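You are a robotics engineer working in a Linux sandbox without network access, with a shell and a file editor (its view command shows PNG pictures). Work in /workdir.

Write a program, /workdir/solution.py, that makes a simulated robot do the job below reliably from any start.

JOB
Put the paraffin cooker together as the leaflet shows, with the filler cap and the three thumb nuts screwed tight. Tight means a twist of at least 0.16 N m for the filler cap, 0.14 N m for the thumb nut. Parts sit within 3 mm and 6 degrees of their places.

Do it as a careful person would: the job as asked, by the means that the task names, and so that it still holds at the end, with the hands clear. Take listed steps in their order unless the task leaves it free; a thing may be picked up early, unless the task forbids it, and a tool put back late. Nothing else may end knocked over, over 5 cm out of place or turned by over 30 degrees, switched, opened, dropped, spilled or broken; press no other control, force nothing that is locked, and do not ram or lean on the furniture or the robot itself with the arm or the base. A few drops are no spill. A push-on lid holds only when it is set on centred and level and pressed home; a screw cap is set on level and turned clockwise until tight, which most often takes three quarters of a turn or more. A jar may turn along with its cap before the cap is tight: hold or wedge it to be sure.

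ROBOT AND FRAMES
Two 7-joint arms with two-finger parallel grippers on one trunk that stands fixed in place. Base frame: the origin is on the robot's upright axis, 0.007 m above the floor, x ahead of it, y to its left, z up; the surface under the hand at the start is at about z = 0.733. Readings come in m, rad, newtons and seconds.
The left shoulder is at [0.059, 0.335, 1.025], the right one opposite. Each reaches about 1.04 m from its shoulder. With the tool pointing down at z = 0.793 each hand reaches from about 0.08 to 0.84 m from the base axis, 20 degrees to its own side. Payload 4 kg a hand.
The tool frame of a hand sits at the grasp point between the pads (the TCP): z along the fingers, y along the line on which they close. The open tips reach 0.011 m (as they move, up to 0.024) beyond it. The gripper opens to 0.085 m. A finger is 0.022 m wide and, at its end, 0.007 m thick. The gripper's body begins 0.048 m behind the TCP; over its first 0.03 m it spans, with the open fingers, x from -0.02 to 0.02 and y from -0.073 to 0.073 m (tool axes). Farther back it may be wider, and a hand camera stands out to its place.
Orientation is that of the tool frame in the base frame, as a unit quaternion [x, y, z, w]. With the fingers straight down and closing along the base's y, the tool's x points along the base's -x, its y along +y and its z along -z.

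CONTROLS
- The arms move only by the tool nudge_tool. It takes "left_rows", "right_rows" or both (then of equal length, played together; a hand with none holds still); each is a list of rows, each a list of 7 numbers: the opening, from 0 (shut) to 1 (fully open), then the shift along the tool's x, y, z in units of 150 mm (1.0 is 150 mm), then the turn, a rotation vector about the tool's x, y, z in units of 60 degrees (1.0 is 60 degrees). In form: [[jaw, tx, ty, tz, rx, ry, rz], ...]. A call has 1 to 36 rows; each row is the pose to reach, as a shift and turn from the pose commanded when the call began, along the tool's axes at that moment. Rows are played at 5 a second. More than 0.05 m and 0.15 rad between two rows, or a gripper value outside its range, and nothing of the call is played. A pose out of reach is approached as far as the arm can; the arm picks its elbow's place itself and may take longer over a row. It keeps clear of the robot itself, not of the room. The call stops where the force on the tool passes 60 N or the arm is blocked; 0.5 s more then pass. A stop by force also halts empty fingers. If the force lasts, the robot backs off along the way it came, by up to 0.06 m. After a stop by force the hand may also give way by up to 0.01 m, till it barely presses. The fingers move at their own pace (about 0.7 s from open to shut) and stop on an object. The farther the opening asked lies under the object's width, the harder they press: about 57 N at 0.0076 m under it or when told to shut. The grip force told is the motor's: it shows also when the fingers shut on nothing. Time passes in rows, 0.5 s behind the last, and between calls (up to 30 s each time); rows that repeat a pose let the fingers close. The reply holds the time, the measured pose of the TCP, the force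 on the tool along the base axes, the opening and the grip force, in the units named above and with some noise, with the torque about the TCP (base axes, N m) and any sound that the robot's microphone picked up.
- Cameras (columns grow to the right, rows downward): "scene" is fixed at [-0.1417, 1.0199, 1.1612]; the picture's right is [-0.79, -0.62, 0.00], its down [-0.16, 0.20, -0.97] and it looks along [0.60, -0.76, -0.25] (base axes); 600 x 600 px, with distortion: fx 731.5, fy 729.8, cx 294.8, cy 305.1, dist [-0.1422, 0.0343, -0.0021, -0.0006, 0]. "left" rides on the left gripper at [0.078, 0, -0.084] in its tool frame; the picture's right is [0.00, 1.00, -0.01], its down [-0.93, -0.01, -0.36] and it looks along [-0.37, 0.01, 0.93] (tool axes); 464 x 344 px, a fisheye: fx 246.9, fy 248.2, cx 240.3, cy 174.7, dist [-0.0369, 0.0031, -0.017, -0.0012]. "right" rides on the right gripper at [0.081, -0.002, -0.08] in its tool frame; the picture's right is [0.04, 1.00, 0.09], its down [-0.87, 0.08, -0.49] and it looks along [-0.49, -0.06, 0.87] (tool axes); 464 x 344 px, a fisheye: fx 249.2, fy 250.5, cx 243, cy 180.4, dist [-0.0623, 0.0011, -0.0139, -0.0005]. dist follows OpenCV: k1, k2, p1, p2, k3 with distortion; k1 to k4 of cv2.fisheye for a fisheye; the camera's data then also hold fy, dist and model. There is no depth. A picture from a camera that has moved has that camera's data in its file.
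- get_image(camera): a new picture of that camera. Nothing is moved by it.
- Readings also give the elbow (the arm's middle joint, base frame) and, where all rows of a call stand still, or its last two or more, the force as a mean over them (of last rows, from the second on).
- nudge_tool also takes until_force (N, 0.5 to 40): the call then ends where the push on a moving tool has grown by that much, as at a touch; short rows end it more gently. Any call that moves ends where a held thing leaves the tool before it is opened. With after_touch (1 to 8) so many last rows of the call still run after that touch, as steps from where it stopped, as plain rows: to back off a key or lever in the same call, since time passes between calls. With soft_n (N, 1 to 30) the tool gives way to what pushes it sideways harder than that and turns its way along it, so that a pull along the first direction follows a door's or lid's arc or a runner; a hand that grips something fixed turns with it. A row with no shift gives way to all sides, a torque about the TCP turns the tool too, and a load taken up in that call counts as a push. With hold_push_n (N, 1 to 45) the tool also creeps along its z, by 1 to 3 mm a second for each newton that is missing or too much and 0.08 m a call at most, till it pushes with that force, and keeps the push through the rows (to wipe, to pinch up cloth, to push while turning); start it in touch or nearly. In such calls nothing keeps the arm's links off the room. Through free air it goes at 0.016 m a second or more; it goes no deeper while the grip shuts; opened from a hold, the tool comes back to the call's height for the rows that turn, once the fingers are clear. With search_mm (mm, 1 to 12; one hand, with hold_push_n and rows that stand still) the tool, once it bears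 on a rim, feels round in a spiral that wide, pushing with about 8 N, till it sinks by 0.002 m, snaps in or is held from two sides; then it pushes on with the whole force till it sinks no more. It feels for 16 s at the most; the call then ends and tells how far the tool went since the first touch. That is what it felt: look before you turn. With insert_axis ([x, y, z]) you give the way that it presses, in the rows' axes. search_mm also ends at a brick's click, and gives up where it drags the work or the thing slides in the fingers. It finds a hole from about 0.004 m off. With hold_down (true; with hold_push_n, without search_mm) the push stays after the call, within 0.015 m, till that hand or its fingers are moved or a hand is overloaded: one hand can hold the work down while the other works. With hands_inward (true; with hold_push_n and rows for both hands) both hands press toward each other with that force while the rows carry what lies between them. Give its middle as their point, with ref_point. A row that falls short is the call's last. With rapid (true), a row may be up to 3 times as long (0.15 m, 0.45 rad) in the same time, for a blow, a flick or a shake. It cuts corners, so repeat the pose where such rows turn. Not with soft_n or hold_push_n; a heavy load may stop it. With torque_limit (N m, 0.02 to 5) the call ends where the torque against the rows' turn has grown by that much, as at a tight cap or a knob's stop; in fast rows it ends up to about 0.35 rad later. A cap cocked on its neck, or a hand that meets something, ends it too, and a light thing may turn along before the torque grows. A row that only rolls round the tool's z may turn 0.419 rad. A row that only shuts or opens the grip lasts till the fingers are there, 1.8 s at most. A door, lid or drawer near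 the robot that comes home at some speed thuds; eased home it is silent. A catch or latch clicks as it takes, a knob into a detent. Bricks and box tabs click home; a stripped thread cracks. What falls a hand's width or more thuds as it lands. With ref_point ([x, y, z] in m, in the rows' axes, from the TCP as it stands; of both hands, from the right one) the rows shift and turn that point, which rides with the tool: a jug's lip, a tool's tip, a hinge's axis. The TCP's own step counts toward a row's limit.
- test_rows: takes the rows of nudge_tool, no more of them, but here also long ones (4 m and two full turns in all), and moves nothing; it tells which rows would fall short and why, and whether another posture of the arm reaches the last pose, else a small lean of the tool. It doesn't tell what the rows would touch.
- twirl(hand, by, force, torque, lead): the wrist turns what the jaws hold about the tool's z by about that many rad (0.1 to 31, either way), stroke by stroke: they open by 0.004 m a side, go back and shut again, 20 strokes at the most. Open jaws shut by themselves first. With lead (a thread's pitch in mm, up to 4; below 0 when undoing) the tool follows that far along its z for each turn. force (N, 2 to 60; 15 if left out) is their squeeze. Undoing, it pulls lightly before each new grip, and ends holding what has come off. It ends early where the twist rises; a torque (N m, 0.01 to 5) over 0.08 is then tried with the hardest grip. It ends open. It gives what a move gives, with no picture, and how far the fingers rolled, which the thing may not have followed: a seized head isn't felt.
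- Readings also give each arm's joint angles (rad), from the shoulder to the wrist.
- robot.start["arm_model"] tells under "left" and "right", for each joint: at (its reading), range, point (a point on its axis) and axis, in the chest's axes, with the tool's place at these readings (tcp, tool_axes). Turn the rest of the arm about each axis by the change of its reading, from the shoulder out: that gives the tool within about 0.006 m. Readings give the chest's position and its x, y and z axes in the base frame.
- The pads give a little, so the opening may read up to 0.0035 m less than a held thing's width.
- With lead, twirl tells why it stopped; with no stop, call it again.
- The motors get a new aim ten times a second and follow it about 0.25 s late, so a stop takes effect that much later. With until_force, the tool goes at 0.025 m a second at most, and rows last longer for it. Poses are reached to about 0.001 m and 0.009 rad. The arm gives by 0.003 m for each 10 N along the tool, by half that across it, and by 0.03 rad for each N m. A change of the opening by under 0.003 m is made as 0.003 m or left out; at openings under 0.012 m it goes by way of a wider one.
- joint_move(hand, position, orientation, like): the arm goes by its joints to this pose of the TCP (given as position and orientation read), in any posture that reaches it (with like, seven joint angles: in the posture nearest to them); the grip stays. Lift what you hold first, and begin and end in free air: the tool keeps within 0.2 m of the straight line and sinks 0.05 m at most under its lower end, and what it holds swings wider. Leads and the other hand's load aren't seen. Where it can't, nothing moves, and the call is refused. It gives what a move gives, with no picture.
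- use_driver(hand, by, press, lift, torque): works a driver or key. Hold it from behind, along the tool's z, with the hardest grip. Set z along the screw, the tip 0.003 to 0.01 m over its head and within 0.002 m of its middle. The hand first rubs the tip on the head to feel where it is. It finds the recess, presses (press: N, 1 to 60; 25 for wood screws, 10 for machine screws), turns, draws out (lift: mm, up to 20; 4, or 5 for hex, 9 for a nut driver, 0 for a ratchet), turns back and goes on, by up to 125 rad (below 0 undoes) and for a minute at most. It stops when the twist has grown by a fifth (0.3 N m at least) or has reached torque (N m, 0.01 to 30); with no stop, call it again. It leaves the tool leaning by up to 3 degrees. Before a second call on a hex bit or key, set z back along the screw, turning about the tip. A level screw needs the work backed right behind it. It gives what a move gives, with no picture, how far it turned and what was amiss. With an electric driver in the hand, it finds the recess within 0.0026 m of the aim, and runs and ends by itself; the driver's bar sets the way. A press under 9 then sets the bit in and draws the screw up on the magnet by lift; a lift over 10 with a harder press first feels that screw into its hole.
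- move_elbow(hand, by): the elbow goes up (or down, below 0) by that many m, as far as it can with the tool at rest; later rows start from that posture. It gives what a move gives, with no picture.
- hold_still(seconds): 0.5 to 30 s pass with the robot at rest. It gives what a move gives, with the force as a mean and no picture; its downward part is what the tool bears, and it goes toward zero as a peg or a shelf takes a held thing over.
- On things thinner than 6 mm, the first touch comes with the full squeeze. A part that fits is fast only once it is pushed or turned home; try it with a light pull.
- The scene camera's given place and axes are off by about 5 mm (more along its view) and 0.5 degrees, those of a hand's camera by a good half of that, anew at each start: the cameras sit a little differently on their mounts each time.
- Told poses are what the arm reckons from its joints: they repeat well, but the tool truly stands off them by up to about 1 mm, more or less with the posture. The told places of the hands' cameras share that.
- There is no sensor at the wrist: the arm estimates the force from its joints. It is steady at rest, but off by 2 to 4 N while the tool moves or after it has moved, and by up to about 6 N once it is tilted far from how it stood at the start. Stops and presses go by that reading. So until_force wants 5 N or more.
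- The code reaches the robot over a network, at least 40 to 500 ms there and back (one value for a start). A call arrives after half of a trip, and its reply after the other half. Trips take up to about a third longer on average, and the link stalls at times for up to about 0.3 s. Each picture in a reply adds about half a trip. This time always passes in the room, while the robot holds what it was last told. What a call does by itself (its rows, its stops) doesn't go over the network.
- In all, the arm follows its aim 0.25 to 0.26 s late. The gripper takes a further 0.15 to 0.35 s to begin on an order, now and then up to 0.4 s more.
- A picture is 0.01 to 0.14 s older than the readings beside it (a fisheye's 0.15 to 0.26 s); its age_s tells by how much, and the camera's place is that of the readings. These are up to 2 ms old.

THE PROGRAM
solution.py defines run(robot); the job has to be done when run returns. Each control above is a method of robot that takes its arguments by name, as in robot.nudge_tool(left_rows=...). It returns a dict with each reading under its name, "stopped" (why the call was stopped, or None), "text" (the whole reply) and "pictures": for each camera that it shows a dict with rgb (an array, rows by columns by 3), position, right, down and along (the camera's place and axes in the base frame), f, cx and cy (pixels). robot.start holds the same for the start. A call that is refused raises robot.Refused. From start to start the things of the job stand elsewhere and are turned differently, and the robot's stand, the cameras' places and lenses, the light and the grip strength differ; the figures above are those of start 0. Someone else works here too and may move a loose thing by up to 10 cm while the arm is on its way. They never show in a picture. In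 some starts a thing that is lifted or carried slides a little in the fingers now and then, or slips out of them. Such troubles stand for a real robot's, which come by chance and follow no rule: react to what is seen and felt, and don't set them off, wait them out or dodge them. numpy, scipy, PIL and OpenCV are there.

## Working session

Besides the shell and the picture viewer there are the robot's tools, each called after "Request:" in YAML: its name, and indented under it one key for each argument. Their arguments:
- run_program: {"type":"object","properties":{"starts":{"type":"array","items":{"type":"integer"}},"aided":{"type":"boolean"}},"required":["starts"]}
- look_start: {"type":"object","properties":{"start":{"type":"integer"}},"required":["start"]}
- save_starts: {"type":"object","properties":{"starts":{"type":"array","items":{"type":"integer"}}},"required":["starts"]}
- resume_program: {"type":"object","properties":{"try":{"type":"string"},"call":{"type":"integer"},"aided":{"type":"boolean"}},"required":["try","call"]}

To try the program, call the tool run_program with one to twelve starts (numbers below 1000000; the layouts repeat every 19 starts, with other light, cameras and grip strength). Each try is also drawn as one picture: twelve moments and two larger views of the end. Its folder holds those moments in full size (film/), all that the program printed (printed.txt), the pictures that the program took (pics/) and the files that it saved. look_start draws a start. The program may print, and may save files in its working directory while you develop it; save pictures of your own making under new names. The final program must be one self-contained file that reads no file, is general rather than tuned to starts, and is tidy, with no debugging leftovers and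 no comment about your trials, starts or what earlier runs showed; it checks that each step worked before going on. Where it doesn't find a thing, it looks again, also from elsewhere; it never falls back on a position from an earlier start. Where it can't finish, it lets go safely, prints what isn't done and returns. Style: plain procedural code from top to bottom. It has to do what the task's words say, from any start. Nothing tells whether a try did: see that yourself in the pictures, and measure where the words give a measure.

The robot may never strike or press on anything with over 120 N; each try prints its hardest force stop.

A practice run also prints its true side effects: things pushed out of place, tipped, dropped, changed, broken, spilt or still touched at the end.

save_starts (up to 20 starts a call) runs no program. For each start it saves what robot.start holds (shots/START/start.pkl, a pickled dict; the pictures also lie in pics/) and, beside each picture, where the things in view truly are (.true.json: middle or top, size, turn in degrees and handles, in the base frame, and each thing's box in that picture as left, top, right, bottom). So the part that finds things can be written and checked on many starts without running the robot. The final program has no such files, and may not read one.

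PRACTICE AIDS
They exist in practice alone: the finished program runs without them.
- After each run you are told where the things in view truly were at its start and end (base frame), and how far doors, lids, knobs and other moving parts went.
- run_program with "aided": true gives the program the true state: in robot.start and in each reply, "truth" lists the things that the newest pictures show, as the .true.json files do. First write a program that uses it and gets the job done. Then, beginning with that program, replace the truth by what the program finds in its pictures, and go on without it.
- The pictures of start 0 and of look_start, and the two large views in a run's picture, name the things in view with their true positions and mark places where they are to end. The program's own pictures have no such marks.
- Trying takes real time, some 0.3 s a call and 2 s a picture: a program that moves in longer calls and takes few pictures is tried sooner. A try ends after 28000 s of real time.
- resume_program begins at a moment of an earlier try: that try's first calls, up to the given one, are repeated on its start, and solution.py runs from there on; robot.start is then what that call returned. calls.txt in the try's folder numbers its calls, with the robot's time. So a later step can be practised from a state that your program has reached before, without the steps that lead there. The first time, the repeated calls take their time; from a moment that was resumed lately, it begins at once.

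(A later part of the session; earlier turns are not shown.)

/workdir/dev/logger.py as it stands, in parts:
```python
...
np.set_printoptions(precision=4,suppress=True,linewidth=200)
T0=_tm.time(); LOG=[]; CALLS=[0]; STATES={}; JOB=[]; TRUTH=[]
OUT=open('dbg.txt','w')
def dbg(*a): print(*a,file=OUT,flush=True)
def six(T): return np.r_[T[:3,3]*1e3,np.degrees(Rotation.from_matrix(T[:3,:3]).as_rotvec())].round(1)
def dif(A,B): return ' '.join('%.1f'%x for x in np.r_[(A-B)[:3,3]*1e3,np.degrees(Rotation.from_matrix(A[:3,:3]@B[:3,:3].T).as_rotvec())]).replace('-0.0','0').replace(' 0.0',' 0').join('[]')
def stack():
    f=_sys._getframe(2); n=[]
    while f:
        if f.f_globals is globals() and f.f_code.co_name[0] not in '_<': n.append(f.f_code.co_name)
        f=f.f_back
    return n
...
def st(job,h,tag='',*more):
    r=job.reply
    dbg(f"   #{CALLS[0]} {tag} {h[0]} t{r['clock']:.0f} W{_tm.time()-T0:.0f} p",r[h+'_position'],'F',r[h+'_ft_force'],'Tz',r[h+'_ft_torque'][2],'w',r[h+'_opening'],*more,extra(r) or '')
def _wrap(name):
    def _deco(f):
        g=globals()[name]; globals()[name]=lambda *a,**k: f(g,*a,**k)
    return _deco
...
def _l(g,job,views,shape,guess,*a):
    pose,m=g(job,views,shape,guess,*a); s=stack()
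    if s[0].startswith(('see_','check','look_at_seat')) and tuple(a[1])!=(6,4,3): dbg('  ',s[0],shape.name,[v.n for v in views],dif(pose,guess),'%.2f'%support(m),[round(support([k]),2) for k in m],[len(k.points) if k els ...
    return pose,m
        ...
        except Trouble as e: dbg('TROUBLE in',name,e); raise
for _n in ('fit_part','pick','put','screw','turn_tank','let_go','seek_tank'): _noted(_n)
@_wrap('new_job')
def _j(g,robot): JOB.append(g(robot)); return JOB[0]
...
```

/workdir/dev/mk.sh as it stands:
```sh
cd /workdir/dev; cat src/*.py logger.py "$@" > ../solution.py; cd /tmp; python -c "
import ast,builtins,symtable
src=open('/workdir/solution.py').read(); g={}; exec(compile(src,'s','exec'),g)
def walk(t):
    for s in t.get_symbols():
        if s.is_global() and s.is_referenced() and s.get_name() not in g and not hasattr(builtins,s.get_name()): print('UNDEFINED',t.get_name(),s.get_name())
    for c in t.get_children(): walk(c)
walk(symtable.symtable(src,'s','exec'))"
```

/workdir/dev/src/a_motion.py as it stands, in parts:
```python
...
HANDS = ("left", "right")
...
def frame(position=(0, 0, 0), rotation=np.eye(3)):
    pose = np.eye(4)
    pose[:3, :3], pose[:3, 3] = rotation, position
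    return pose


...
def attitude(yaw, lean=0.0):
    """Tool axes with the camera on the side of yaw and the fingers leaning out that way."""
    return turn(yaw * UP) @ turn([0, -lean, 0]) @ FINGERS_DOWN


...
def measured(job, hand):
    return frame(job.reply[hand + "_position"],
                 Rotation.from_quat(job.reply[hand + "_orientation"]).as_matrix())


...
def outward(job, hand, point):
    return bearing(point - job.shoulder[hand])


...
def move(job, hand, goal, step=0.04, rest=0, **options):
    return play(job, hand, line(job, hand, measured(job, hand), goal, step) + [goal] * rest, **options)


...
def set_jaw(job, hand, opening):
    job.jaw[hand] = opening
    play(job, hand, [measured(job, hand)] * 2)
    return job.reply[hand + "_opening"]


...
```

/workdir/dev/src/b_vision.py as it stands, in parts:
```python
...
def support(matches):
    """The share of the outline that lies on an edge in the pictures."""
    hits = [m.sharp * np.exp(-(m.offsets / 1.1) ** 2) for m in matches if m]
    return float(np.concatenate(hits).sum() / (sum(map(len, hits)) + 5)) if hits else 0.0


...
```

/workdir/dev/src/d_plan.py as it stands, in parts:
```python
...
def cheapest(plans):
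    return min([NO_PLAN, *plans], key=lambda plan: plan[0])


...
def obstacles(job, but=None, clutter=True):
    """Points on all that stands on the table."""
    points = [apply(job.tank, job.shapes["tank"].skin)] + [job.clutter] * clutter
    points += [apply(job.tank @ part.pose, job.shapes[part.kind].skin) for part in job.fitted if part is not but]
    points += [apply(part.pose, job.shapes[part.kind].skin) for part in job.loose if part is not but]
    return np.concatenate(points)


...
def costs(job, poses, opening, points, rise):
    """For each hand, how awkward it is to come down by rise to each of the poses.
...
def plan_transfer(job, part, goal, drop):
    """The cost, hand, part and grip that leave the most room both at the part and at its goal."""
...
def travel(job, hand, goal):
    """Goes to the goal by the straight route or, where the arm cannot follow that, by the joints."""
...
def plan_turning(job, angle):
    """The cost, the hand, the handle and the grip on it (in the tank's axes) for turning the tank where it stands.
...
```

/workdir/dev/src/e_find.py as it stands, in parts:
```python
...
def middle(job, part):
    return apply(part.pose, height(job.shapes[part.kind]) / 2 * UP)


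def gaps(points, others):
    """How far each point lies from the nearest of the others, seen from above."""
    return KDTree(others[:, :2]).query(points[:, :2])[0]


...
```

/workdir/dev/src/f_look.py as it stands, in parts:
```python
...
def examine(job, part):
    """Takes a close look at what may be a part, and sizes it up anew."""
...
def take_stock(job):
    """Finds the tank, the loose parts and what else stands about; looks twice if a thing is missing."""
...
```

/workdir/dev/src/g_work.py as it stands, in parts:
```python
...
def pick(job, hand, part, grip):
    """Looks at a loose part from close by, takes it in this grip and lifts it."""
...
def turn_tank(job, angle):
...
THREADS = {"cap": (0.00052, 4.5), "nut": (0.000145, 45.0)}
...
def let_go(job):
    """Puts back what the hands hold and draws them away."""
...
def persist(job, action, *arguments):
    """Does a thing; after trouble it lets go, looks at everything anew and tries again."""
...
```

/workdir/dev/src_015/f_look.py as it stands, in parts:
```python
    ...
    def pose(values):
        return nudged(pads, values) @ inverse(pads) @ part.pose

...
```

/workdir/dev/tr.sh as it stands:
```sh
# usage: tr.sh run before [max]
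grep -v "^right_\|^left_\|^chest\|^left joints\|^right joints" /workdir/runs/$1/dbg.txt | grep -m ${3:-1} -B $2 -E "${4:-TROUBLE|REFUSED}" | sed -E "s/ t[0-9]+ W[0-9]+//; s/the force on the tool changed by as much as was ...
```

```bash
cd /workdir/dev; cat > t_drop.py <<'E'
def drop_test(job,todo):
    global LEANS
    keep=LEANS; done=[]
    for kind,lean,z in todo:
        try:
            LEANS=(-0.6,-0.45) if lean>0.5 else keep
            cost,*plan=cheapest(plan_transfer(job,p,p.pose,0.1) for p in job.loose if p.kind==kind)
            LEANS=keep
            if cost==np.inf: continue
            hand,part,grip=plan
            pts=np.concatenate([obstacles(job,part)]+[d[None] for d in done]); room=np.minimum(job.spots[:,2],gaps(job.spots,pts))
            P=[frame((x,y,job.table+z),attitude(outward(job,hand,np.array([x,y,0])),lean)) for x,y,_ in job.spots[room>0.03]]
            c=costs(job,P,0.04,pts,0.08)[HANDS.index(hand)]-30*np.minimum(room[room>0.03],0.07)+[10*max(np.hypot(*p[:2,3])-0.75,0) for p in P]
            if c.min()==np.inf: continue
            goal=P[c.argmin()]; done.append(goal[:3,3])
            pick(job,hand,part,grip)
            travel(job,hand,goal); move(job,hand,goal,step=0.005,until_force=10)
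            job.held[hand]=None; set_jaw(job,hand,0.07); dbg('DROPPED',kind,six(measured(job,hand)))
        except (Trouble,job.robot.Refused) as e:
            LEANS=keep; dbg('TROUBLE',e); let_go(job)
    let_go(job); take_stock(job)
@_wrap('assemble')
def _a(g,job):
    persist(job,make_steps)
    if int(job.robot.start['left_position'][0]*1e4+0.5)%2:
        dbg('MODE flip')
        for a in (1.6,-1.0):
            if plan_turning(job,a)[0]<np.inf: t=job.tank; turn_tank(job,a); dbg('TURNED',a,dif(job.tank,t))
        drop_test(job,[('nut',1.65,0.045),('nut',1.55,0.05),('nut',1.0,0.025),('cap',1.65,0.045)])
        for p in job.loose:
            if p.kind in THREADS: examine(job,p)
    else:
        dbg('MODE lying')
        drop_test(job,[('nut',1.0,0.025),('wick',0.3,0.12),('wick',0.3,0.12),('wick',0.3,0.1),('spacer',0.9,0.035)])
        g(job)
_wrap('run')(_guard)
E
python - <<'E'
s=open('/workdir/dev/logger.py').read()
s=s.replace("'let_go','seek_tank')","'let_go','seek_tank','free','set_aside')")
s=s.replace("if s[0].startswith(('see_','check','look_at_seat')) and tuple(a[1])!=(6,4,3):","if s[0].startswith(('see_','check','look_at_seat')) and tuple(a[1])!=(6,4,3) and (s[0]!='look_at_seat' or LASTV[0]!=views[0].n or support(m)>LASTV[1]+0.02) and not (s[0]=='look_at_seat' and LASTV.__setitem__(slice(None),[views[0].n,support(m)])):")
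s=s.replace("TRUTH=[]","TRUTH=[]; LASTV=[-1,0]")
s=s.replace("@_wrap('new_job')","""@_wrap('examine')
def _e(g,job,part):
    b=part.pose; s=part.score; g(job,part); dbg('   EXAMINED',part.kind,len(LOG)-2,middle(job,part).round(3),part.pose[:3,2].round(2),dif(part.pose,b),'%.2f -> %.2f'%(s,part.score))
@_wrap('swing')
def _s(g,job,hand,goal):
    ok=g(job,hand,goal); st(job,hand,'swing/'+stack()[0],job.reply[hand+'_joint angles'],'' if ok else 'NOSWING'); return ok
@_wrap('new_job')""")
open('/workdir/dev/logger.py','w').write(s)
E
sh mk.sh t_drop.py
```

```text
(no output)
```

Request:
run_program:
  starts: [75,76,77,79,80,83,85,88]
  aided: true

```text
start 75: the program ran to its end; ended at 467 s after 222 calls; force stops 0; side effects: none; picture: runs/017_start75/film.png
truly, at the start (base frame, m): paraffin cooker tank middle [0.465, 0.171, 0.826], turned 109.0 degrees; wick middle [0.299, 0.367, 0.763], turned 110.0 degrees; wick middle [0.541, -0.289, 0.763], turned -54.0 degrees; wick middle [0.639, -0.081, 0.763], turned 7.0 degrees; wick middle [0.545, -0.165, 0.763], turned 26.0 degrees; wick middle [0.74, -0.15, 0.763], turned 8.0 degrees; wick middle [0.601, -0.194, 0.763], turned 66.0 degrees; narrow burner sleeve middle [0.484, 0.02, 0.783], turned -88.0 degrees; wide burner sleeve middle [0.767, -0.061, 0.783], turned -158.0 degrees; cooker chimney middle [0.73, 0.119, 0.784], turned -76.0 degrees; flame spreader middle [0.563, -0.001, 0.755], turned 43.0 degrees; pot stand middle [0.495, 0.551, 0.757], turned 15.0 degrees; spacer middle [0.317, 0.529, 0.797], turned -125.0 degrees; spacer middle [0.315, 0.493, 0.797], turned 129.0 degrees; spacer middle [0.332, 0.466, 0.797], turned -101.0 degrees; filler cap middle [0.654,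 -0.155, 0.751], turned 169.0 degrees
truly, at the end (base frame, m): paraffin cooker tank middle [0.464, 0.173, 0.826], turned 143.0 degrees; wick middle [0.299, 0.367, 0.763], turned 110.0 degrees; wick middle [0.541, -0.289, 0.763], turned -54.0 degrees; wick middle [0.639, -0.081, 0.763], turned 7.0 degrees; wick middle [0.545, -0.165, 0.763], turned 26.0 degrees; wick middle [0.74, -0.15, 0.763], turned 8.0 degrees; wick middle [0.601, -0.194, 0.763], turned 66.0 degrees; narrow burner sleeve middle [0.484, 0.02, 0.783], turned -88.0 degrees; wide burner sleeve middle [0.767, -0.061, 0.783], turned -158.0 degrees; cooker chimney middle [0.73, 0.119, 0.784], turned -76.0 degrees; flame spreader middle [0.563, -0.001, 0.755], turned 43.0 degrees; pot stand middle [0.495, 0.551, 0.757], turned 15.0 degrees; spacer middle [0.321, 0.52, 0.797], turned -125.0 degrees; spacer middle [0.319, 0.482, 0.797], turned 130.0 degrees; spacer middle [0.337, 0.456, 0.797], turned -101.0 degrees; filler cap middle [0.654, -0.155, 0.751], turned 169.0 degrees
Stopped: the left arm did not get where it should. Not done: cap, wick, wick, wick, wick, wick, wick, narrow sleeve, wide sleeve, chimney, spreader, spacer, spacer, spacer, stand, nut, nut, nut

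start 76: the program ran to its end; ended at 4775 s after 2130 calls; force stops 0; side effects: none; picture: runs/017_start76/film.png
truly, at the start (base frame, m): paraffin cooker tank middle [0.646, 0.047, 0.821], turned 12.0 degrees; wick middle [0.694, -0.097, 0.754], turned -72.0 degrees; wick middle [0.601, -0.297, 0.754], turned 63.0 degrees; wick middle [0.714, -0.207, 0.754], turned -34.0 degrees; wick middle [0.477, -0.101, 0.754], turned -162.0 degrees; wick middle [0.617, -0.225, 0.754], turned 154.0 degrees; wick middle [0.761, -0.14, 0.754], turned -22.0 degrees; narrow burner sleeve middle [0.551, -0.182, 0.776], turned -87.0 degrees; wide burner sleeve middle [0.878, -0.135, 0.776], turned 129.0 degrees; cooker chimney middle [0.878, -0.343, 0.777], turned 173.0 degrees; flame spreader middle [0.719, -0.364, 0.746], turned -148.0 degrees; pot stand middle [0.652, 0.299, 0.748], turned -157.0 degrees; spacer middle [0.47, 0.394, 0.791], turned -1.0 degrees; spacer middle [0.503, 0.339, 0.791], turned 38.0 degrees; spacer middle [0.487, 0.312, 0.791], turned 73.0 degrees; filler cap middle [0.461, 0.033, 0.741], turned -165.0 degrees
truly, at the end (base frame, m): paraffin cooker tank middle [0.643, 0.053, 0.821], turned 33.0 degrees; wick middle [0.609, 0.071, 0.819], turned -69.0 degrees; wick middle [0.547, -0.335, 0.739], turned 66.0 degrees; wick middle [0.675, 0.074, 0.819], turned 38.0 degrees; wick middle [0.611, 0.032, 0.819], turned 49.0 degrees; wick middle [0.641, 0.091, 0.819], turned -27.0 degrees; wick middle [0.677, 0.035, 0.819], turned 21.0 degrees; narrow burner sleeve middle [0.551, -0.182, 0.776], turned -87.0 degrees; wide burner sleeve middle [0.878, -0.135, 0.776], turned 129.0 degrees; cooker chimney middle [0.878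, -0.343, 0.777], turned 173.0 degrees; flame spreader middle [0.719, -0.364, 0.746], turned -148.0 degrees; pot stand middle [0.652, 0.299, 0.748], turned -157.0 degrees; spacer middle [0.486, -0.088, 0.74], turned -134.0 degrees; spacer middle [0.503, 0.339, 0.791], turned 38.0 degrees; spacer middle [0.487, 0.312, 0.791], turned 73.0 degrees; filler cap middle [0.691, -0.021, 0.803], turned 69.0 degrees
Trouble: no hand gets at the wick as it lay.
Trouble: no wick is to be seen.
Trouble: no wick is to be seen.
Trouble: no wick is to be seen.
Trouble: no wick is to be seen.
Trouble: no wick is to be seen.
Stopped: trying again did not help. Not done: wick, narrow sleeve, wide sleeve, chimney, spreader, spacer, spacer, spacer, stand, nut, nut, nut

start 77: the program ran to its end; ended at 4087 s after 2151 calls; force stops 0; side effects: none; picture: runs/017_start77/film.png
truly, at the start (base frame, m): paraffin cooker tank middle [0.543, -0.066, 0.836], turned 163.0 degrees; wick middle [0.306, -0.111, 0.77], turned 169.0 degrees; wick middle [0.38, -0.145, 0.77], turned 2.0 degrees; wick middle [0.544, -0.349, 0.77], turned 155.0 degrees; wick middle [0.298, -0.198, 0.77], turned -21.0 degrees; wick middle [0.459, -0.517, 0.77], turned 67.0 degrees; wick middle [0.505, -0.567, 0.77], turned -135.0 degrees; narrow burner sleeve middle [0.459, -0.298, 0.791], turned -68.0 degrees; wide burner sleeve middle [0.629, -0.561, 0.791], turned -24.0 degrees; cooker chimney middle [0.706, -0.343, 0.792], turned 88.0 degrees; flame spreader middle [0.461, -0.392, 0.762], turned 23.0 degrees; pot stand middle [0.698, 0.188, 0.764], turned 153.0 degrees; spacer middle [0.363, 0.235, 0.806], turned 63.0 degrees; spacer middle [0.362, 0.194, 0.806], turned 125.0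 degrees; spacer middle [0.374, 0.149, 0.806], turned -169.0 degrees; filler cap middle [0.643, -0.452, 0.757], turned 58.0 degrees
truly, at the end (base frame, m): paraffin cooker tank middle [0.524, -0.065, 0.836], turned -153.0 degrees; wick middle [0.493, -0.043, 0.834], turned -94.0 degrees; wick middle [0.523, -0.103, 0.834], turned 70.0 degrees; wick middle [0.558, -0.047, 0.834], turned -116.0 degrees; wick middle [0.491, -0.081, 0.834], turned 57.0 degrees; wick middle [0.391, -0.614, 0.756], turned 58.0 degrees; wick middle [0.556, -0.085, 0.834], turned -20.0 degrees; narrow burner sleeve middle [0.459, -0.298, 0.791], turned -68.0 degrees; wide burner sleeve middle [0.629, -0.561, 0.791], turned -24.0 degrees; cooker chimney middle [0.706, -0.343, 0.792], turned 88.0 degrees; flame spreader middle [0.461, -0.392, 0.762], turned 23.0 degrees; pot stand middle [0.698, 0.188, 0.764], turned 153.0 degrees; spacer middle [0.363, 0.235, 0.806], turned 63.0 degrees; spacer middle [0.362, 0.194, 0.806], turned 125.0 degrees; spacer middle [0.719, 0.363, 0.756], turned -87.0 degrees; filler cap middle [0.486, 0.012, 0.818], turned -8.0 degrees
Trouble: no wick is to be seen.
Trouble: the wick is no longer where it was.
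Trouble: no wick is to be seen.
Trouble: no wick is to be seen.
Trouble: no wick is to be seen.
Trouble: no wick is to be seen.
Stopped: trying again did not help. Not done: wick, narrow sleeve, wide sleeve, chimney, spreader, spacer, spacer, spacer, stand, nut, nut, nut

start 79: the program ran to its end; ended at 469 s after 228 calls; force stops 0; side effects: none; picture: runs/017_start79/film.png
truly, at the start (base frame, m): paraffin cooker tank middle [0.681, -0.063, 0.828], turned -110.0 degrees; wick middle [0.429, -0.576, 0.765], turned 4.0 degrees; wick middle [0.522, -0.352, 0.765], turned 16.0 degrees; wick middle [0.523, -0.079, 0.765], turned 57.0 degrees; wick middle [0.476, -0.16, 0.765], turned 65.0 degrees; wick middle [0.557, -0.245, 0.765], turned -58.0 degrees; wick middle [0.416, -0.342, 0.765], turned 138.0 degrees; narrow burner sleeve middle [0.623, -0.267, 0.785], turned -167.0 degrees; wide burner sleeve middle [0.829, -0.336, 0.785], turned 123.0 degrees; cooker chimney middle [0.616, -0.522, 0.787], turned 108.0 degrees; flame spreader middle [0.51, -0.544, 0.758], turned -122.0 degrees; pot stand middle [0.8, 0.247, 0.759], turned -17.0 degrees; spacer middle [0.556, 0.287, 0.8], turned -123.0 degrees; spacer middle [0.536, 0.267, 0.8], turned 152.0 degrees; spacer middle [0.547, 0.236, 0.8], turned -23.0 degrees; filler cap middle [0.582, -0.349, 0.753], turned 157.0 degrees
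truly, at the end (base frame, m): paraffin cooker tank middle [0.682, -0.06, 0.828], turned -76.0 degrees; wick middle [0.429, -0.576, 0.765], turned 4.0 degrees; wick middle [0.522, -0.352, 0.765], turned 16.0 degrees; wick middle [0.523, -0.079, 0.765], turned 57.0 degrees; wick middle [0.476, -0.16, 0.765], turned 65.0 degrees; wick middle [0.557, -0.245, 0.765], turned -58.0 degrees; wick middle [0.416, -0.342, 0.765], turned 138.0 degrees; narrow burner sleeve middle [0.623, -0.267, 0.785], turned -167.0 degrees; wide burner sleeve middle [0.829, -0.336, 0.785], turned 123.0 degrees; cooker chimney middle [0.616, -0.522, 0.787], turned 108.0 degrees; flame spreader middle [0.51, -0.544, 0.758], turned -122.0 degrees; pot stand middle [0.8, 0.247, 0.759], turned -17.0 degrees; spacer middle [0.556, 0.287, 0.8], turned -123.0 degrees; spacer middle [0.536, 0.267, 0.8], turned 152.0 degrees; spacer middle [0.547, 0.236, 0.8], turned -23.0 degrees; filler cap middle [0.582, -0.349, 0.753], turned 157.0 degrees

start 80: the program ran to its end; ended at 2120 s after 1038 calls; force stops 0; side effects: none; picture: runs/017_start80/film.png
truly, at the start (base frame, m): paraffin cooker tank middle [0.708, 0.06, 0.817], turned -89.0 degrees; wick middle [0.704, -0.244, 0.752], turned 96.0 degrees; wick middle [0.65, -0.21, 0.752], turned 118.0 degrees; wick middle [0.488, 0.129, 0.752], turned -73.0 degrees; wick middle [0.687, -0.067, 0.752], turned 72.0 degrees; wick middle [0.631, -0.119, 0.752], turned -18.0 degrees; wick middle [0.634, -0.274, 0.752], turned 98.0 degrees; narrow burner sleeve middle [0.537, 0.029, 0.773], turned 96.0 degrees; wide burner sleeve middle [0.818, -0.163, 0.773], turned 127.0 degrees; cooker chimney middle [0.826, -0.392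, 0.774], turned -137.0 degrees; flame spreader middle [0.703, -0.356, 0.744], turned -143.0 degrees; pot stand middle [0.648, 0.466, 0.746], turned -156.0 degrees; spacer middle [0.5, 0.408, 0.788], turned -129.0 degrees; spacer middle [0.5, 0.371, 0.788], turned -33.0 degrees; spacer middle [0.509, 0.316, 0.788], turned -118.0 degrees; filler cap middle [0.684, -0.162, 0.739], turned -59.0 degrees
truly, at the end (base frame, m): paraffin cooker tank middle [0.697, 0.075, 0.817], turned -97.0 degrees; wick middle [0.582, 0.17, 0.738], turned -131.0 degrees; wick middle [0.727, 0.053, 0.815], turned 122.0 degrees; wick middle [0.662, 0.06, 0.815], turned -53.0 degrees; wick middle [0.731, 0.09, 0.815], turned -32.0 degrees; wick middle [0.692, 0.038, 0.815], turned 154.0 degrees; wick middle [0.702, 0.112, 0.815], turned -101.0 degrees; narrow burner sleeve middle [0.537, 0.029, 0.773], turned 96.0 degrees; wide burner sleeve middle [0.818, -0.163, 0.773], turned 127.0 degrees; cooker chimney middle [0.826, -0.392, 0.774], turned -137.0 degrees; flame spreader middle [0.703, -0.356, 0.744], turned -143.0 degrees; pot stand middle [0.648, 0.466, 0.746], turned -156.0 degrees; spacer middle [0.5, 0.407, 0.788], turned -128.0 degrees; spacer middle [0.501, 0.37, 0.788], turned -32.0 degrees; spacer middle [0.699, 0.287, 0.738], turned -94.0 degrees; filler cap middle [0.612, 0.085, 0.8], turned 144.0 degrees
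Trouble: no hand gets at the wick as it lay.
Trouble: the fingers did not close on the wick.
Trouble: the fingers did not close on the wick.
Trouble: the fingers did not close on the wick.
Trouble: the fingers did not close on the wick.
Trouble: the fingers did not close on the wick.
Stopped: trying again did not help. Not done: wick, narrow sleeve, wide sleeve, chimney, spreader, spacer, spacer, spacer, stand, nut, nut, nut

start 83: the program ran to its end; ended at 478 s after 243 calls; force stops 0; side effects: none; picture: runs/017_start83/film.png
truly, at the start (base frame, m): paraffin cooker tank middle [0.711, -0.044, 0.818], turned -106.0 degrees; wick middle [0.557, -0.359, 0.755], turned -70.0 degrees; wick middle [0.58, -0.192, 0.755], turned 179.0 degrees; wick middle [0.553, -0.003, 0.755], turned 69.0 degrees; wick middle [0.712, -0.416, 0.755], turned 153.0 degrees; wick middle [0.452, -0.511, 0.755], turned -141.0 degrees; wick middle [0.543, -0.178, 0.755], turned 129.0 degrees; narrow burner sleeve middle [0.48, -0.074, 0.775], turned -132.0 degrees; wide burner sleeve middle [0.811, -0.464, 0.775], turned 65.0 degrees; cooker chimney middle [0.795, -0.247, 0.777], turned 168.0 degrees; flame spreader middle [0.672, -0.206, 0.748], turned -59.0 degrees; pot stand middle [0.775, 0.199, 0.749], turned -31.0 degrees; spacer middle [0.569, 0.272, 0.79], turned 0.0 degrees; spacer middle [0.565, 0.228, 0.79], turned 158.0 degrees; spacer middle [0.542, 0.199, 0.79], turned 136.0 degrees; filler cap middle [0.628, -0.271, 0.743], turned 177.0 degrees
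truly, at the end (base frame, m): paraffin cooker tank middle [0.739, -0.049, 0.818], turned -99.0 degrees; wick middle [0.557, -0.359, 0.755], turned -70.0 degrees; wick middle [0.58, -0.192, 0.755], turned 179.0 degrees; wick middle [0.553, -0.003, 0.755], turned 69.0 degrees; wick middle [0.712, -0.416, 0.755], turned 153.0 degrees; wick middle [0.452, -0.511, 0.755], turned -141.0 degrees; wick middle [0.543, -0.178, 0.755], turned 129.0 degrees; narrow burner sleeve middle [0.48, -0.074, 0.775], turned -132.0 degrees; wide burner sleeve middle [0.811, -0.464, 0.775], turned 65.0 degrees; cooker chimney middle [0.795, -0.247, 0.777], turned 168.0 degrees; flame spreader middle [0.672, -0.206, 0.748], turned -59.0 degrees; pot stand middle [0.775, 0.199, 0.749], turned -31.0 degrees; spacer middle [0.569, 0.272, 0.79], turned 0.0 degrees; spacer middle [0.565, 0.228, 0.79], turned 158.0 degrees; spacer middle [0.542, 0.199, 0.79], turned 136.0 degrees; filler cap middle [0.628, -0.271, 0.743], turned 177.0 degrees

start 85: the program ran to its end; ended at 2733 s after 1302 calls; force stops 0; side effects: none; picture: runs/017_start85/film.png
truly, at the start (base frame, m): paraffin cooker tank middle [0.472, -0.017, 0.821], turned -8.0 degrees; wick middle [0.295, -0.15, 0.754], turned -103.0 degrees; wick middle [0.3, -0.005, 0.754], turned -91.0 degrees; wick middle [0.462, -0.397, 0.754], turned -161.0 degrees; wick middle [0.555, -0.529, 0.754], turned 83.0 degrees; wick middle [0.477, -0.222, 0.754], turned -41.0 degrees; wick middle [0.297, -0.232, 0.754], turned 146.0 degrees; narrow burner sleeve middle [0.4, -0.551, 0.775], turned -169.0 degrees; wide burner sleeve middle [0.62, -0.446, 0.775], turned -13.0 degrees; cooker chimney middle [0.64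, -0.232, 0.777], turned 86.0 degrees; flame spreader middle [0.502, -0.318, 0.746], turned -89.0 degrees; pot stand middle [0.551, 0.304, 0.747], turned 171.0 degrees; spacer middle [0.332, 0.324, 0.791], turned 10.0 degrees; spacer middle [0.316, 0.282, 0.791], turned -51.0 degrees; spacer middle [0.348, 0.23, 0.791], turned -173.0 degrees; filler cap middle [0.416, -0.218, 0.741], turned -14.0 degrees
truly, at the end (base frame, m): paraffin cooker tank middle [0.469, -0.015, 0.821], turned -13.0 degrees; narrow burner sleeve middle [0.469, -0.016, 0.837], turned -121.0 degrees; wide burner sleeve middle [0.469, -0.016, 0.837], turned 34.0 degrees; cooker chimney middle [0.469, -0.015, 0.839], turned 113.0 degrees; flame spreader middle [0.469, -0.016, 0.884], turned -53.0 degrees; pot stand middle [0.467, -0.016, 0.901], turned 107.0 degrees; spacer middle [0.535, -0.076, 0.841], turned -144.0 degrees; spacer middle [0.383, -0.042, 0.841], turned -23.0 degrees; filler cap middle [0.449, -0.101, 0.803], turned -118.0 degrees; thumb nut middle [0.433, 0.133, 0.74], turned 31.0 degrees; thumb nut middle [0.763, -0.063, 0.744], turned -69.0 degrees; thumb nut middle [0.534, -0.076, 0.907], turned -162.0 degrees; wick rack middle [0.361, -0.315, 0.758], turned -87.0 degrees
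Trouble: the right arm did not get where it should.
Trouble: the right arm did not get where it should.
Trouble: the right arm did not get where it should.
Trouble: the right arm did not get where it should.
Trouble: the right arm did not get where it should.
Trouble: the left arm did not get where it should.
Stopped: trying again did not help. Not done: nut, nut

start 88: the program ran to its end; ended at 473 s after 233 calls; force stops 0; side effects: none; picture: runs/017_start88/film.png
truly, at the start (base frame, m): paraffin cooker tank middle [0.557, 0.156, 0.831], turned -72.0 degrees; wick middle [0.438, 0.097, 0.766], turned -121.0 degrees; wick middle [0.63, -0.185, 0.766], turned -106.0 degrees; wick middle [0.749, 0.095, 0.766], turned 152.0 degrees; wick middle [0.66, -0.222, 0.766], turned -170.0 degrees; wick middle [0.435, 0.04, 0.766], turned 115.0 degrees; wick middle [0.573, -0.177, 0.766], turned 66.0 degrees; narrow burner sleeve middle [0.556, 0.0, 0.786], turned -40.0 degrees; wide burner sleeve middle [0.927, -0.19, 0.786], turned 71.0 degrees; cooker chimney middle [0.73, -0.03, 0.788], turned -85.0 degrees; flame spreader middle [0.795, -0.121, 0.758], turned -177.0 degrees; pot stand middle [0.57, 0.465, 0.759], turned -149.0 degrees; spacer middle [0.348, 0.51, 0.801], turned -97.0 degrees; spacer middle [0.376, 0.462, 0.801], turned 14.0 degrees; spacer middle [0.398, 0.407, 0.801], turned 118.0 degrees; filler cap middle [0.45, -0.202, 0.753], turned 28.0 degrees
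truly, at the end (base frame, m): paraffin cooker tank middle [0.557, 0.158, 0.831], turned -37.0 degrees; wick middle [0.438, 0.097, 0.766], turned -121.0 degrees; wick middle [0.63, -0.185, 0.766], turned -106.0 degrees; wick middle [0.749, 0.095, 0.766], turned 152.0 degrees; wick middle [0.66, -0.222, 0.766], turned -170.0 degrees; wick middle [0.435, 0.04, 0.766], turned 115.0 degrees; wick middle [0.573, -0.177, 0.766], turned 66.0 degrees; narrow burner sleeve middle [0.556, 0.0, 0.786], turned -40.0 degrees; wide burner sleeve middle [0.927, -0.19, 0.786], turned 71.0 degrees; cooker chimney middle [0.73, -0.03, 0.788], turned -85.0 degrees; flame spreader middle [0.795, -0.121, 0.758], turned -177.0 degrees; pot stand middle [0.57, 0.465, 0.759], turned -149.0 degrees; spacer middle [0.348, 0.51, 0.801], turned -97.0 degrees; spacer middle [0.376, 0.462, 0.801], turned 14.0 degrees; spacer middle [0.398, 0.407, 0.801], turned 118.0 degrees; filler cap middle [0.45, -0.202, 0.753], turned 28.0 degrees
```

```bash
cd /workdir/dev; for r in 75 79 83 88; do grep -h "TURNED\|DROPPED\|EXAMINED\|MISSING\|NOSWING" ../runs/017_start$r/dbg.txt | sed -E 's/tank .*MISSING/MISSING/; s/DROPPED (\w+).*/D \1/' | tr -s ' ' | cut -c1-120; echo; done; sh tr.sh 017_start75 7 1 "REFUSED|NOSWING|SHORT" ; sh tr.sh 017_start85 9 1 | cut -c1-230
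```

```text
TURNED 1.6 [-0.5 0.6 -0.2 0 0 89.3]
TURNED -1.0 [0.7 1.6 0 0 0 -55.3]
D nut
 EXAMINED nut 92 [0.717 0.662 0.755] [-1. 0.07 -0.03] [-1.0 0.3 -0.9 -0.1 -2.0 -2.1] 0.49 -> 0.59

TURNED 1.6 [0.8 0 -0.5 0 0 88.9]
TURNED -1.0 [0.6 2.6 0.1 0 0 -54.6]
 EXAMINED nut 91 [0.591 0.305 0.752] [-0. -0. 1.] [-0.4 0.1 0.1 0 0 -0.6] 0.61 -> 0.65
 EXAMINED cap 93 [ 0.582 -0.348 0.753] [0. 0. 1.] [0.0 -0.3 0.2 0 0 1.8] 0.59 -> 0.57
 EXAMINED nut 95 [0.481 0.022 0.752] [ 0. -0. 1.] [-0.9 0.2 -0.4 0 0 3.3] 0.55 -> 0.65
 EXAMINED nut 97 [ 0.504 -0.041 0.752] [ 0. -0. 1.] [-0.3 -0.7 -0.3 0 0 -12.2] 0.53 -> 0.52

TURNED 1.6 [17.9 4.0 0.4 0 0 47.4]
TURNED -1.0 [9.5 -9.0 0 0 0 -40.2]
D nut
 EXAMINED nut 95 [0.561 0.119 0.748] [-1. 0.09 0.01] [-1.4 -1.4 0.8 0.1 1.4 -2.8] 0.42 -> 0.63
 EXAMINED cap 97 [ 0.628 -0.272 0.742] [0. 0. 1.] [-0.7 -0.2 -1.0 0 0 -0.6] 0.62 -> 0.59
 EXAMINED nut 99 [0.62 0.107 0.743] [0. 0. 1.] [-0.5 0.1 0.2 0 0 -10.9] 0.55 -> 0.51
 EXAMINED nut 101 [0.603 0.323 0.742] [ 0. -0. 1.] [-0.7 0.2 -0.1 0 0 -0.8] 0.52 -> 0.57
 EXAMINED nut 103 [0.562 0.121 0.749] [-1. 0.08 0.01] [0.3 1.6 1.1 0 -0.2 0.3] 0.63 -> 0.57

TURNED 1.6 [-0.5 1.6 0 0 0 88.3]
TURNED -1.0 [0.3 0.5 0 0 0 -53.3]
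D nut
 EXAMINED nut 92 [0.44 0.295 0.756] [-0.96 -0.29 0.02] [0 -1.1 -0.3 -0.4 1.3 -3.0] 0.31 -> 0.42
 EXAMINED cap 94 [ 0.451 -0.203 0.753] [ 0. -0. 1.] [0 -0.5 -0.3 0 0 -0.3] 0.71 -> 0.61
 EXAMINED nut 96 [0.396 0.127 0.753] [0. 0. 1.] [0 -0.1 0.5 0 0 -6.4] 0.65 -> 0.64
 EXAMINED nut 98 [0.699 0.245 0.753] [-0. 0. 1.] [-0.4 0.1 1.1 0 0 5.0] 0.62 -> 0.62
 EXAMINED nut 100 [0.439 0.298 0.757] [-0.95 -0.32 0.04] [-1.1 3.4 1.0 -0.4 1.4 1.8] 0.42 -> 0.47

 #109 set_jaw/turn_tank r p [0.4647,0.1715,0.8318] F [-3.6,0.1,0.5] Tz 0.17 w 0.0554 e [0. 0. 0.1] 
 #110 turn_tank/run r p [0.4656,0.1717,0.8332] F [-1.6,-0.4,3.7] Tz 0.47 w 0.0554 e [0.6 0.5 1.3] 
 #111 set_jaw/turn_tank r p [0.4657,0.1715,0.8322] F [-2.7,-0.6,-3.4] Tz 0.13 w 0.0729 e [ 0.1 -0.2 -1. ] 
 #112 rise/turn_tank r p [0.4654,0.1717,0.8721] F [-0.4,-0.3,-0.8] Tz 0.07 w 0.0729 e [-0.3 0.2 -0.1] 
 see_tank tank [47] [0 0 0 0 0 0] 0.77 [0.77] [1184]
TURNED -1.0 [0.7 1.6 0 0 0 -55.3]
== pick 113 48 left nut lean 0.60
 #114 rise/swing r p [0.4646,0.1698,1.0718] F [-3.5,-1.7,-0.6] Tz 0.1 w 0.0729 e [ -0.8 -1.9 -12.8] SHORT {'right hand out of reach,approached as far as the arm can': 'row 6 (row 6: joint 4,6 at its end (1 is at the shoulder); short by 0.013 m and 0.0 rad)'}
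 #825 set_jaw/release l p [0.5344,-0.0759,0.9285] F [-1.2,0.6,0.3] Tz 0.14 w 0.0302 e [0. 0.1 0. ] 
 #826 travel/look_at_seat l p [0.5344,-0.0754,0.9443] F [0.7,0.5,-0.2] Tz 0.01 w 0.0302 e [ 0. 0.5 -0.2] 
 #827 travel/look_from l p [0.5224,-0.066,0.9614] F [-0.2,-0.7,-0.6] Tz 0.07 w 0.0605 e [-0.2 -0.5 -0.5] 
 #829 travel/look_from l p [0.5227,-0.0653,0.9629] F [-0.5,-0.2,0.1] Tz -0.01 w 0.0605 e [0.1 0.2 1. ] 
 see_tank tank [281,282] [0.1 0 0 0 0 0] 0.51 [0.51,0.51] [1525,1660]
 look_at_seat nut [281,282] [-0.4 1.0 -1.8 -0.2 0.4 0] 0.66 [0.71,0.59] [97,102]
== screw 830 283 nut nut
 #831 rise/swing l p [0.5223,-0.0648,1.0728] F [-0.2,0.1,-0.1] Tz 0.04 w 0.0605 e [-0.4 0.5 -0.1] 
 #832 swing/park l p [0.2997,0.6198,1.0799] F [1.1,0.1,1.2] Tz -0.1 w 0.0605 [-0.843,0.154,0.049,1.58,-0.009,1.407,0.042] 
REFUSED joint_move it found no way there; nothing moved ['swing','travel','reach_cooker','screw','persist','assemble','run']
```

```bash
cd /workdir/dev; cat > lines.sh <<'E'
# usage: lines.sh run fromcall tocall [excludepattern]
awk -v a=$2 -v b=$3 '{if(match($0,/^   #[0-9]+/)){n=substr($0,5,RLENGTH-4)+0}} n>=a&&n<=b' /workdir/runs/$1/dbg.txt | grep -E "^(   |==|TROUBLE|REFUSED|DROPPED)" | grep -vE "${4:-zzzz}" | sed -E "s/ t[0-9]+ W[0-9]+//; s/the force on the tool changed by as much as was asked.*/FORCE/; s/; the commanded pose.*//; s/ hand out of reach, approached as far as the arm can//; s/ \(1 is at the shoulder\)//; s/  +/ /g; s/, /,/g; s/ Tz [-0-9.]+//" | cut -c1-210
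E
sh lines.sh 017_start75 205 222 | sed -E 's/F \[[^]]*\]//'; echo; sh lines.sh 017_start83 98 108
```

```text
 #206 travel/look_from r p [0.4333,0.1325,0.9675]  w 0.0851 e [ 0.1 -0.6 -1.2] 
 #208 travel/look_from r p [0.4332,0.1333,0.9646]  w 0.0505 e [0. 0.2 0.3] 
 #210 travel/look_from r p [0.4329,0.1329,0.9636]  w 0.0205 e [-0.3 -0.2 -0.5] 
 see_tank tank [89,90,91] [-0.1 0 -0.1 0 0 0] 0.70 [0.64,0.77,0.67] [932,959,942]
 #212 rise/swing r p [0.4329,0.1327,1.0846]  w 0.0205 e [ 0. -0.2 0. ] 
 #213 swing/park r p [0.2998,-0.6201,1.0847]  w 0.0205 [-0.857,0.154,0.03,1.566,-0.003,1.419,0.037] 
 #214 travel/look_from l p [0.6718,0.6041,0.8197]  w 0.0851 e [ 0. 0.5 -0.1] 
 #216 travel/look_from l p [0.6721,0.6735,0.8183]  w 0.0851 e [ 0.3 -0.1 0.1] 
 EXAMINED nut 92 [0.717 0.662 0.755] [-1. 0.07 -0.03] [-1.0 0.3 -0.9 -0.1 -2.0 -2.1] 0.49 -> 0.59
 tank [464.8 172.4 744.2 -0. 0. 52.8] [-0.2 -0.2 -0.1 0 0 -0.1] size 0.970 [array([-1.8,2.1,5.2,-0.1,-0. ,-0. ]),array([-5.2,0.6,0.3,0.1,-0.1,-0.4])] []
 spacer [321.3 519.7 753.8 -0. -0. 0. ] 0.69
 spacer [337. 455.5 754.1 -0. -0. 0. ] 0.65
 spacer [319.5 482.3 754.5 0. 0. 0. ] 0.63
 nut [ 724.1 661.6 755.1 -126.9 4.8 123.3] 0.59
 #218 rise/swing l p [0.672,0.6727,1.0849]  w 0.0851 e [-0.1 -0.8 0.3] 
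 #219 swing/travel l p [0.1963,0.3524,1.0843]  w 0.0851 [-0.236,-0.433,-0.028,2.044,-0.014,1.527,-0.157] 
 #220 travel/look_from l p [0.1967,0.3531,0.9124]  w 0.0851 e [-0.2 0.5 67.1] SHORT {'left': 'row 9 (row 9: joint 4 at its end; short by 0.008 m and 0.0 rad)'}
== let_go 220 94
 #221 rise/swing l p [0.1971,0.3532,1.0854]  w 0.0851 e [0.4 0.1 0.8] 
 #222 swing/park l p [0.3002,0.6204,1.0846]  w 0.0851 [-0.885,0.157,-0.003,1.562,0.002,1.422,0.031] 

 #98 reach_cooker/turn_tank r p [0.7087,-0.041,0.8263] F [1.4,-1.4,-0.2] w 0.0725 e [ 0.3 -0.5 0.3] 
 #99 set_jaw/turn_tank r p [0.7085,-0.0403,0.8273] F [2.2,1.3,1.2] w 0.0556 e [-0.2 0.7 1. ] 
 #100 turn_tank/run r p [0.7063,-0.046,0.8262] F [-1.5,-0.1,1.9] w 0.0556 e [-2. 0. 0.2] 
 #101 set_jaw/turn_tank r p [0.7077,-0.0467,0.8245] F [-1.0,-0.1,-2.5] w 0.0725 e [ 1.4 -0.7 -1.7] 
 #102 rise/turn_tank r p [0.7081,-0.0465,0.865] F [1.6,-0.9,-1.7] w 0.0725 e [0.4 0.2 0.5] 
 see_tank tank [44] [0.2 0 0 0 0 -0.2] 0.17 [0.17] [1111]
== seek_tank 103 45 right
 #104 travel/look_from r p [0.6519,-0.0695,0.9566] F [1.2,-1.9,-0.1] w 0.0852 e [ 0.3 0.2 -0. ] 
 #106 travel/look_from r p [0.6517,-0.0699,0.9566] F [1.6,-0.1,-0.1] w 0.0504 e [ 0.1 -0.2 -0. ] 
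 #108 travel/look_from r p [0.6516,-0.0699,0.9566] F [1.6,-1.6,-0.9] w 0.0204 e [-0. -0.2 -0. ] 
 see_tank tank [45,46,47] [0 0 0 0 0 0] 0.75 [0.69,0.78,0.77] [976,963,948]
== turn_tank 109 48 -1.0
```

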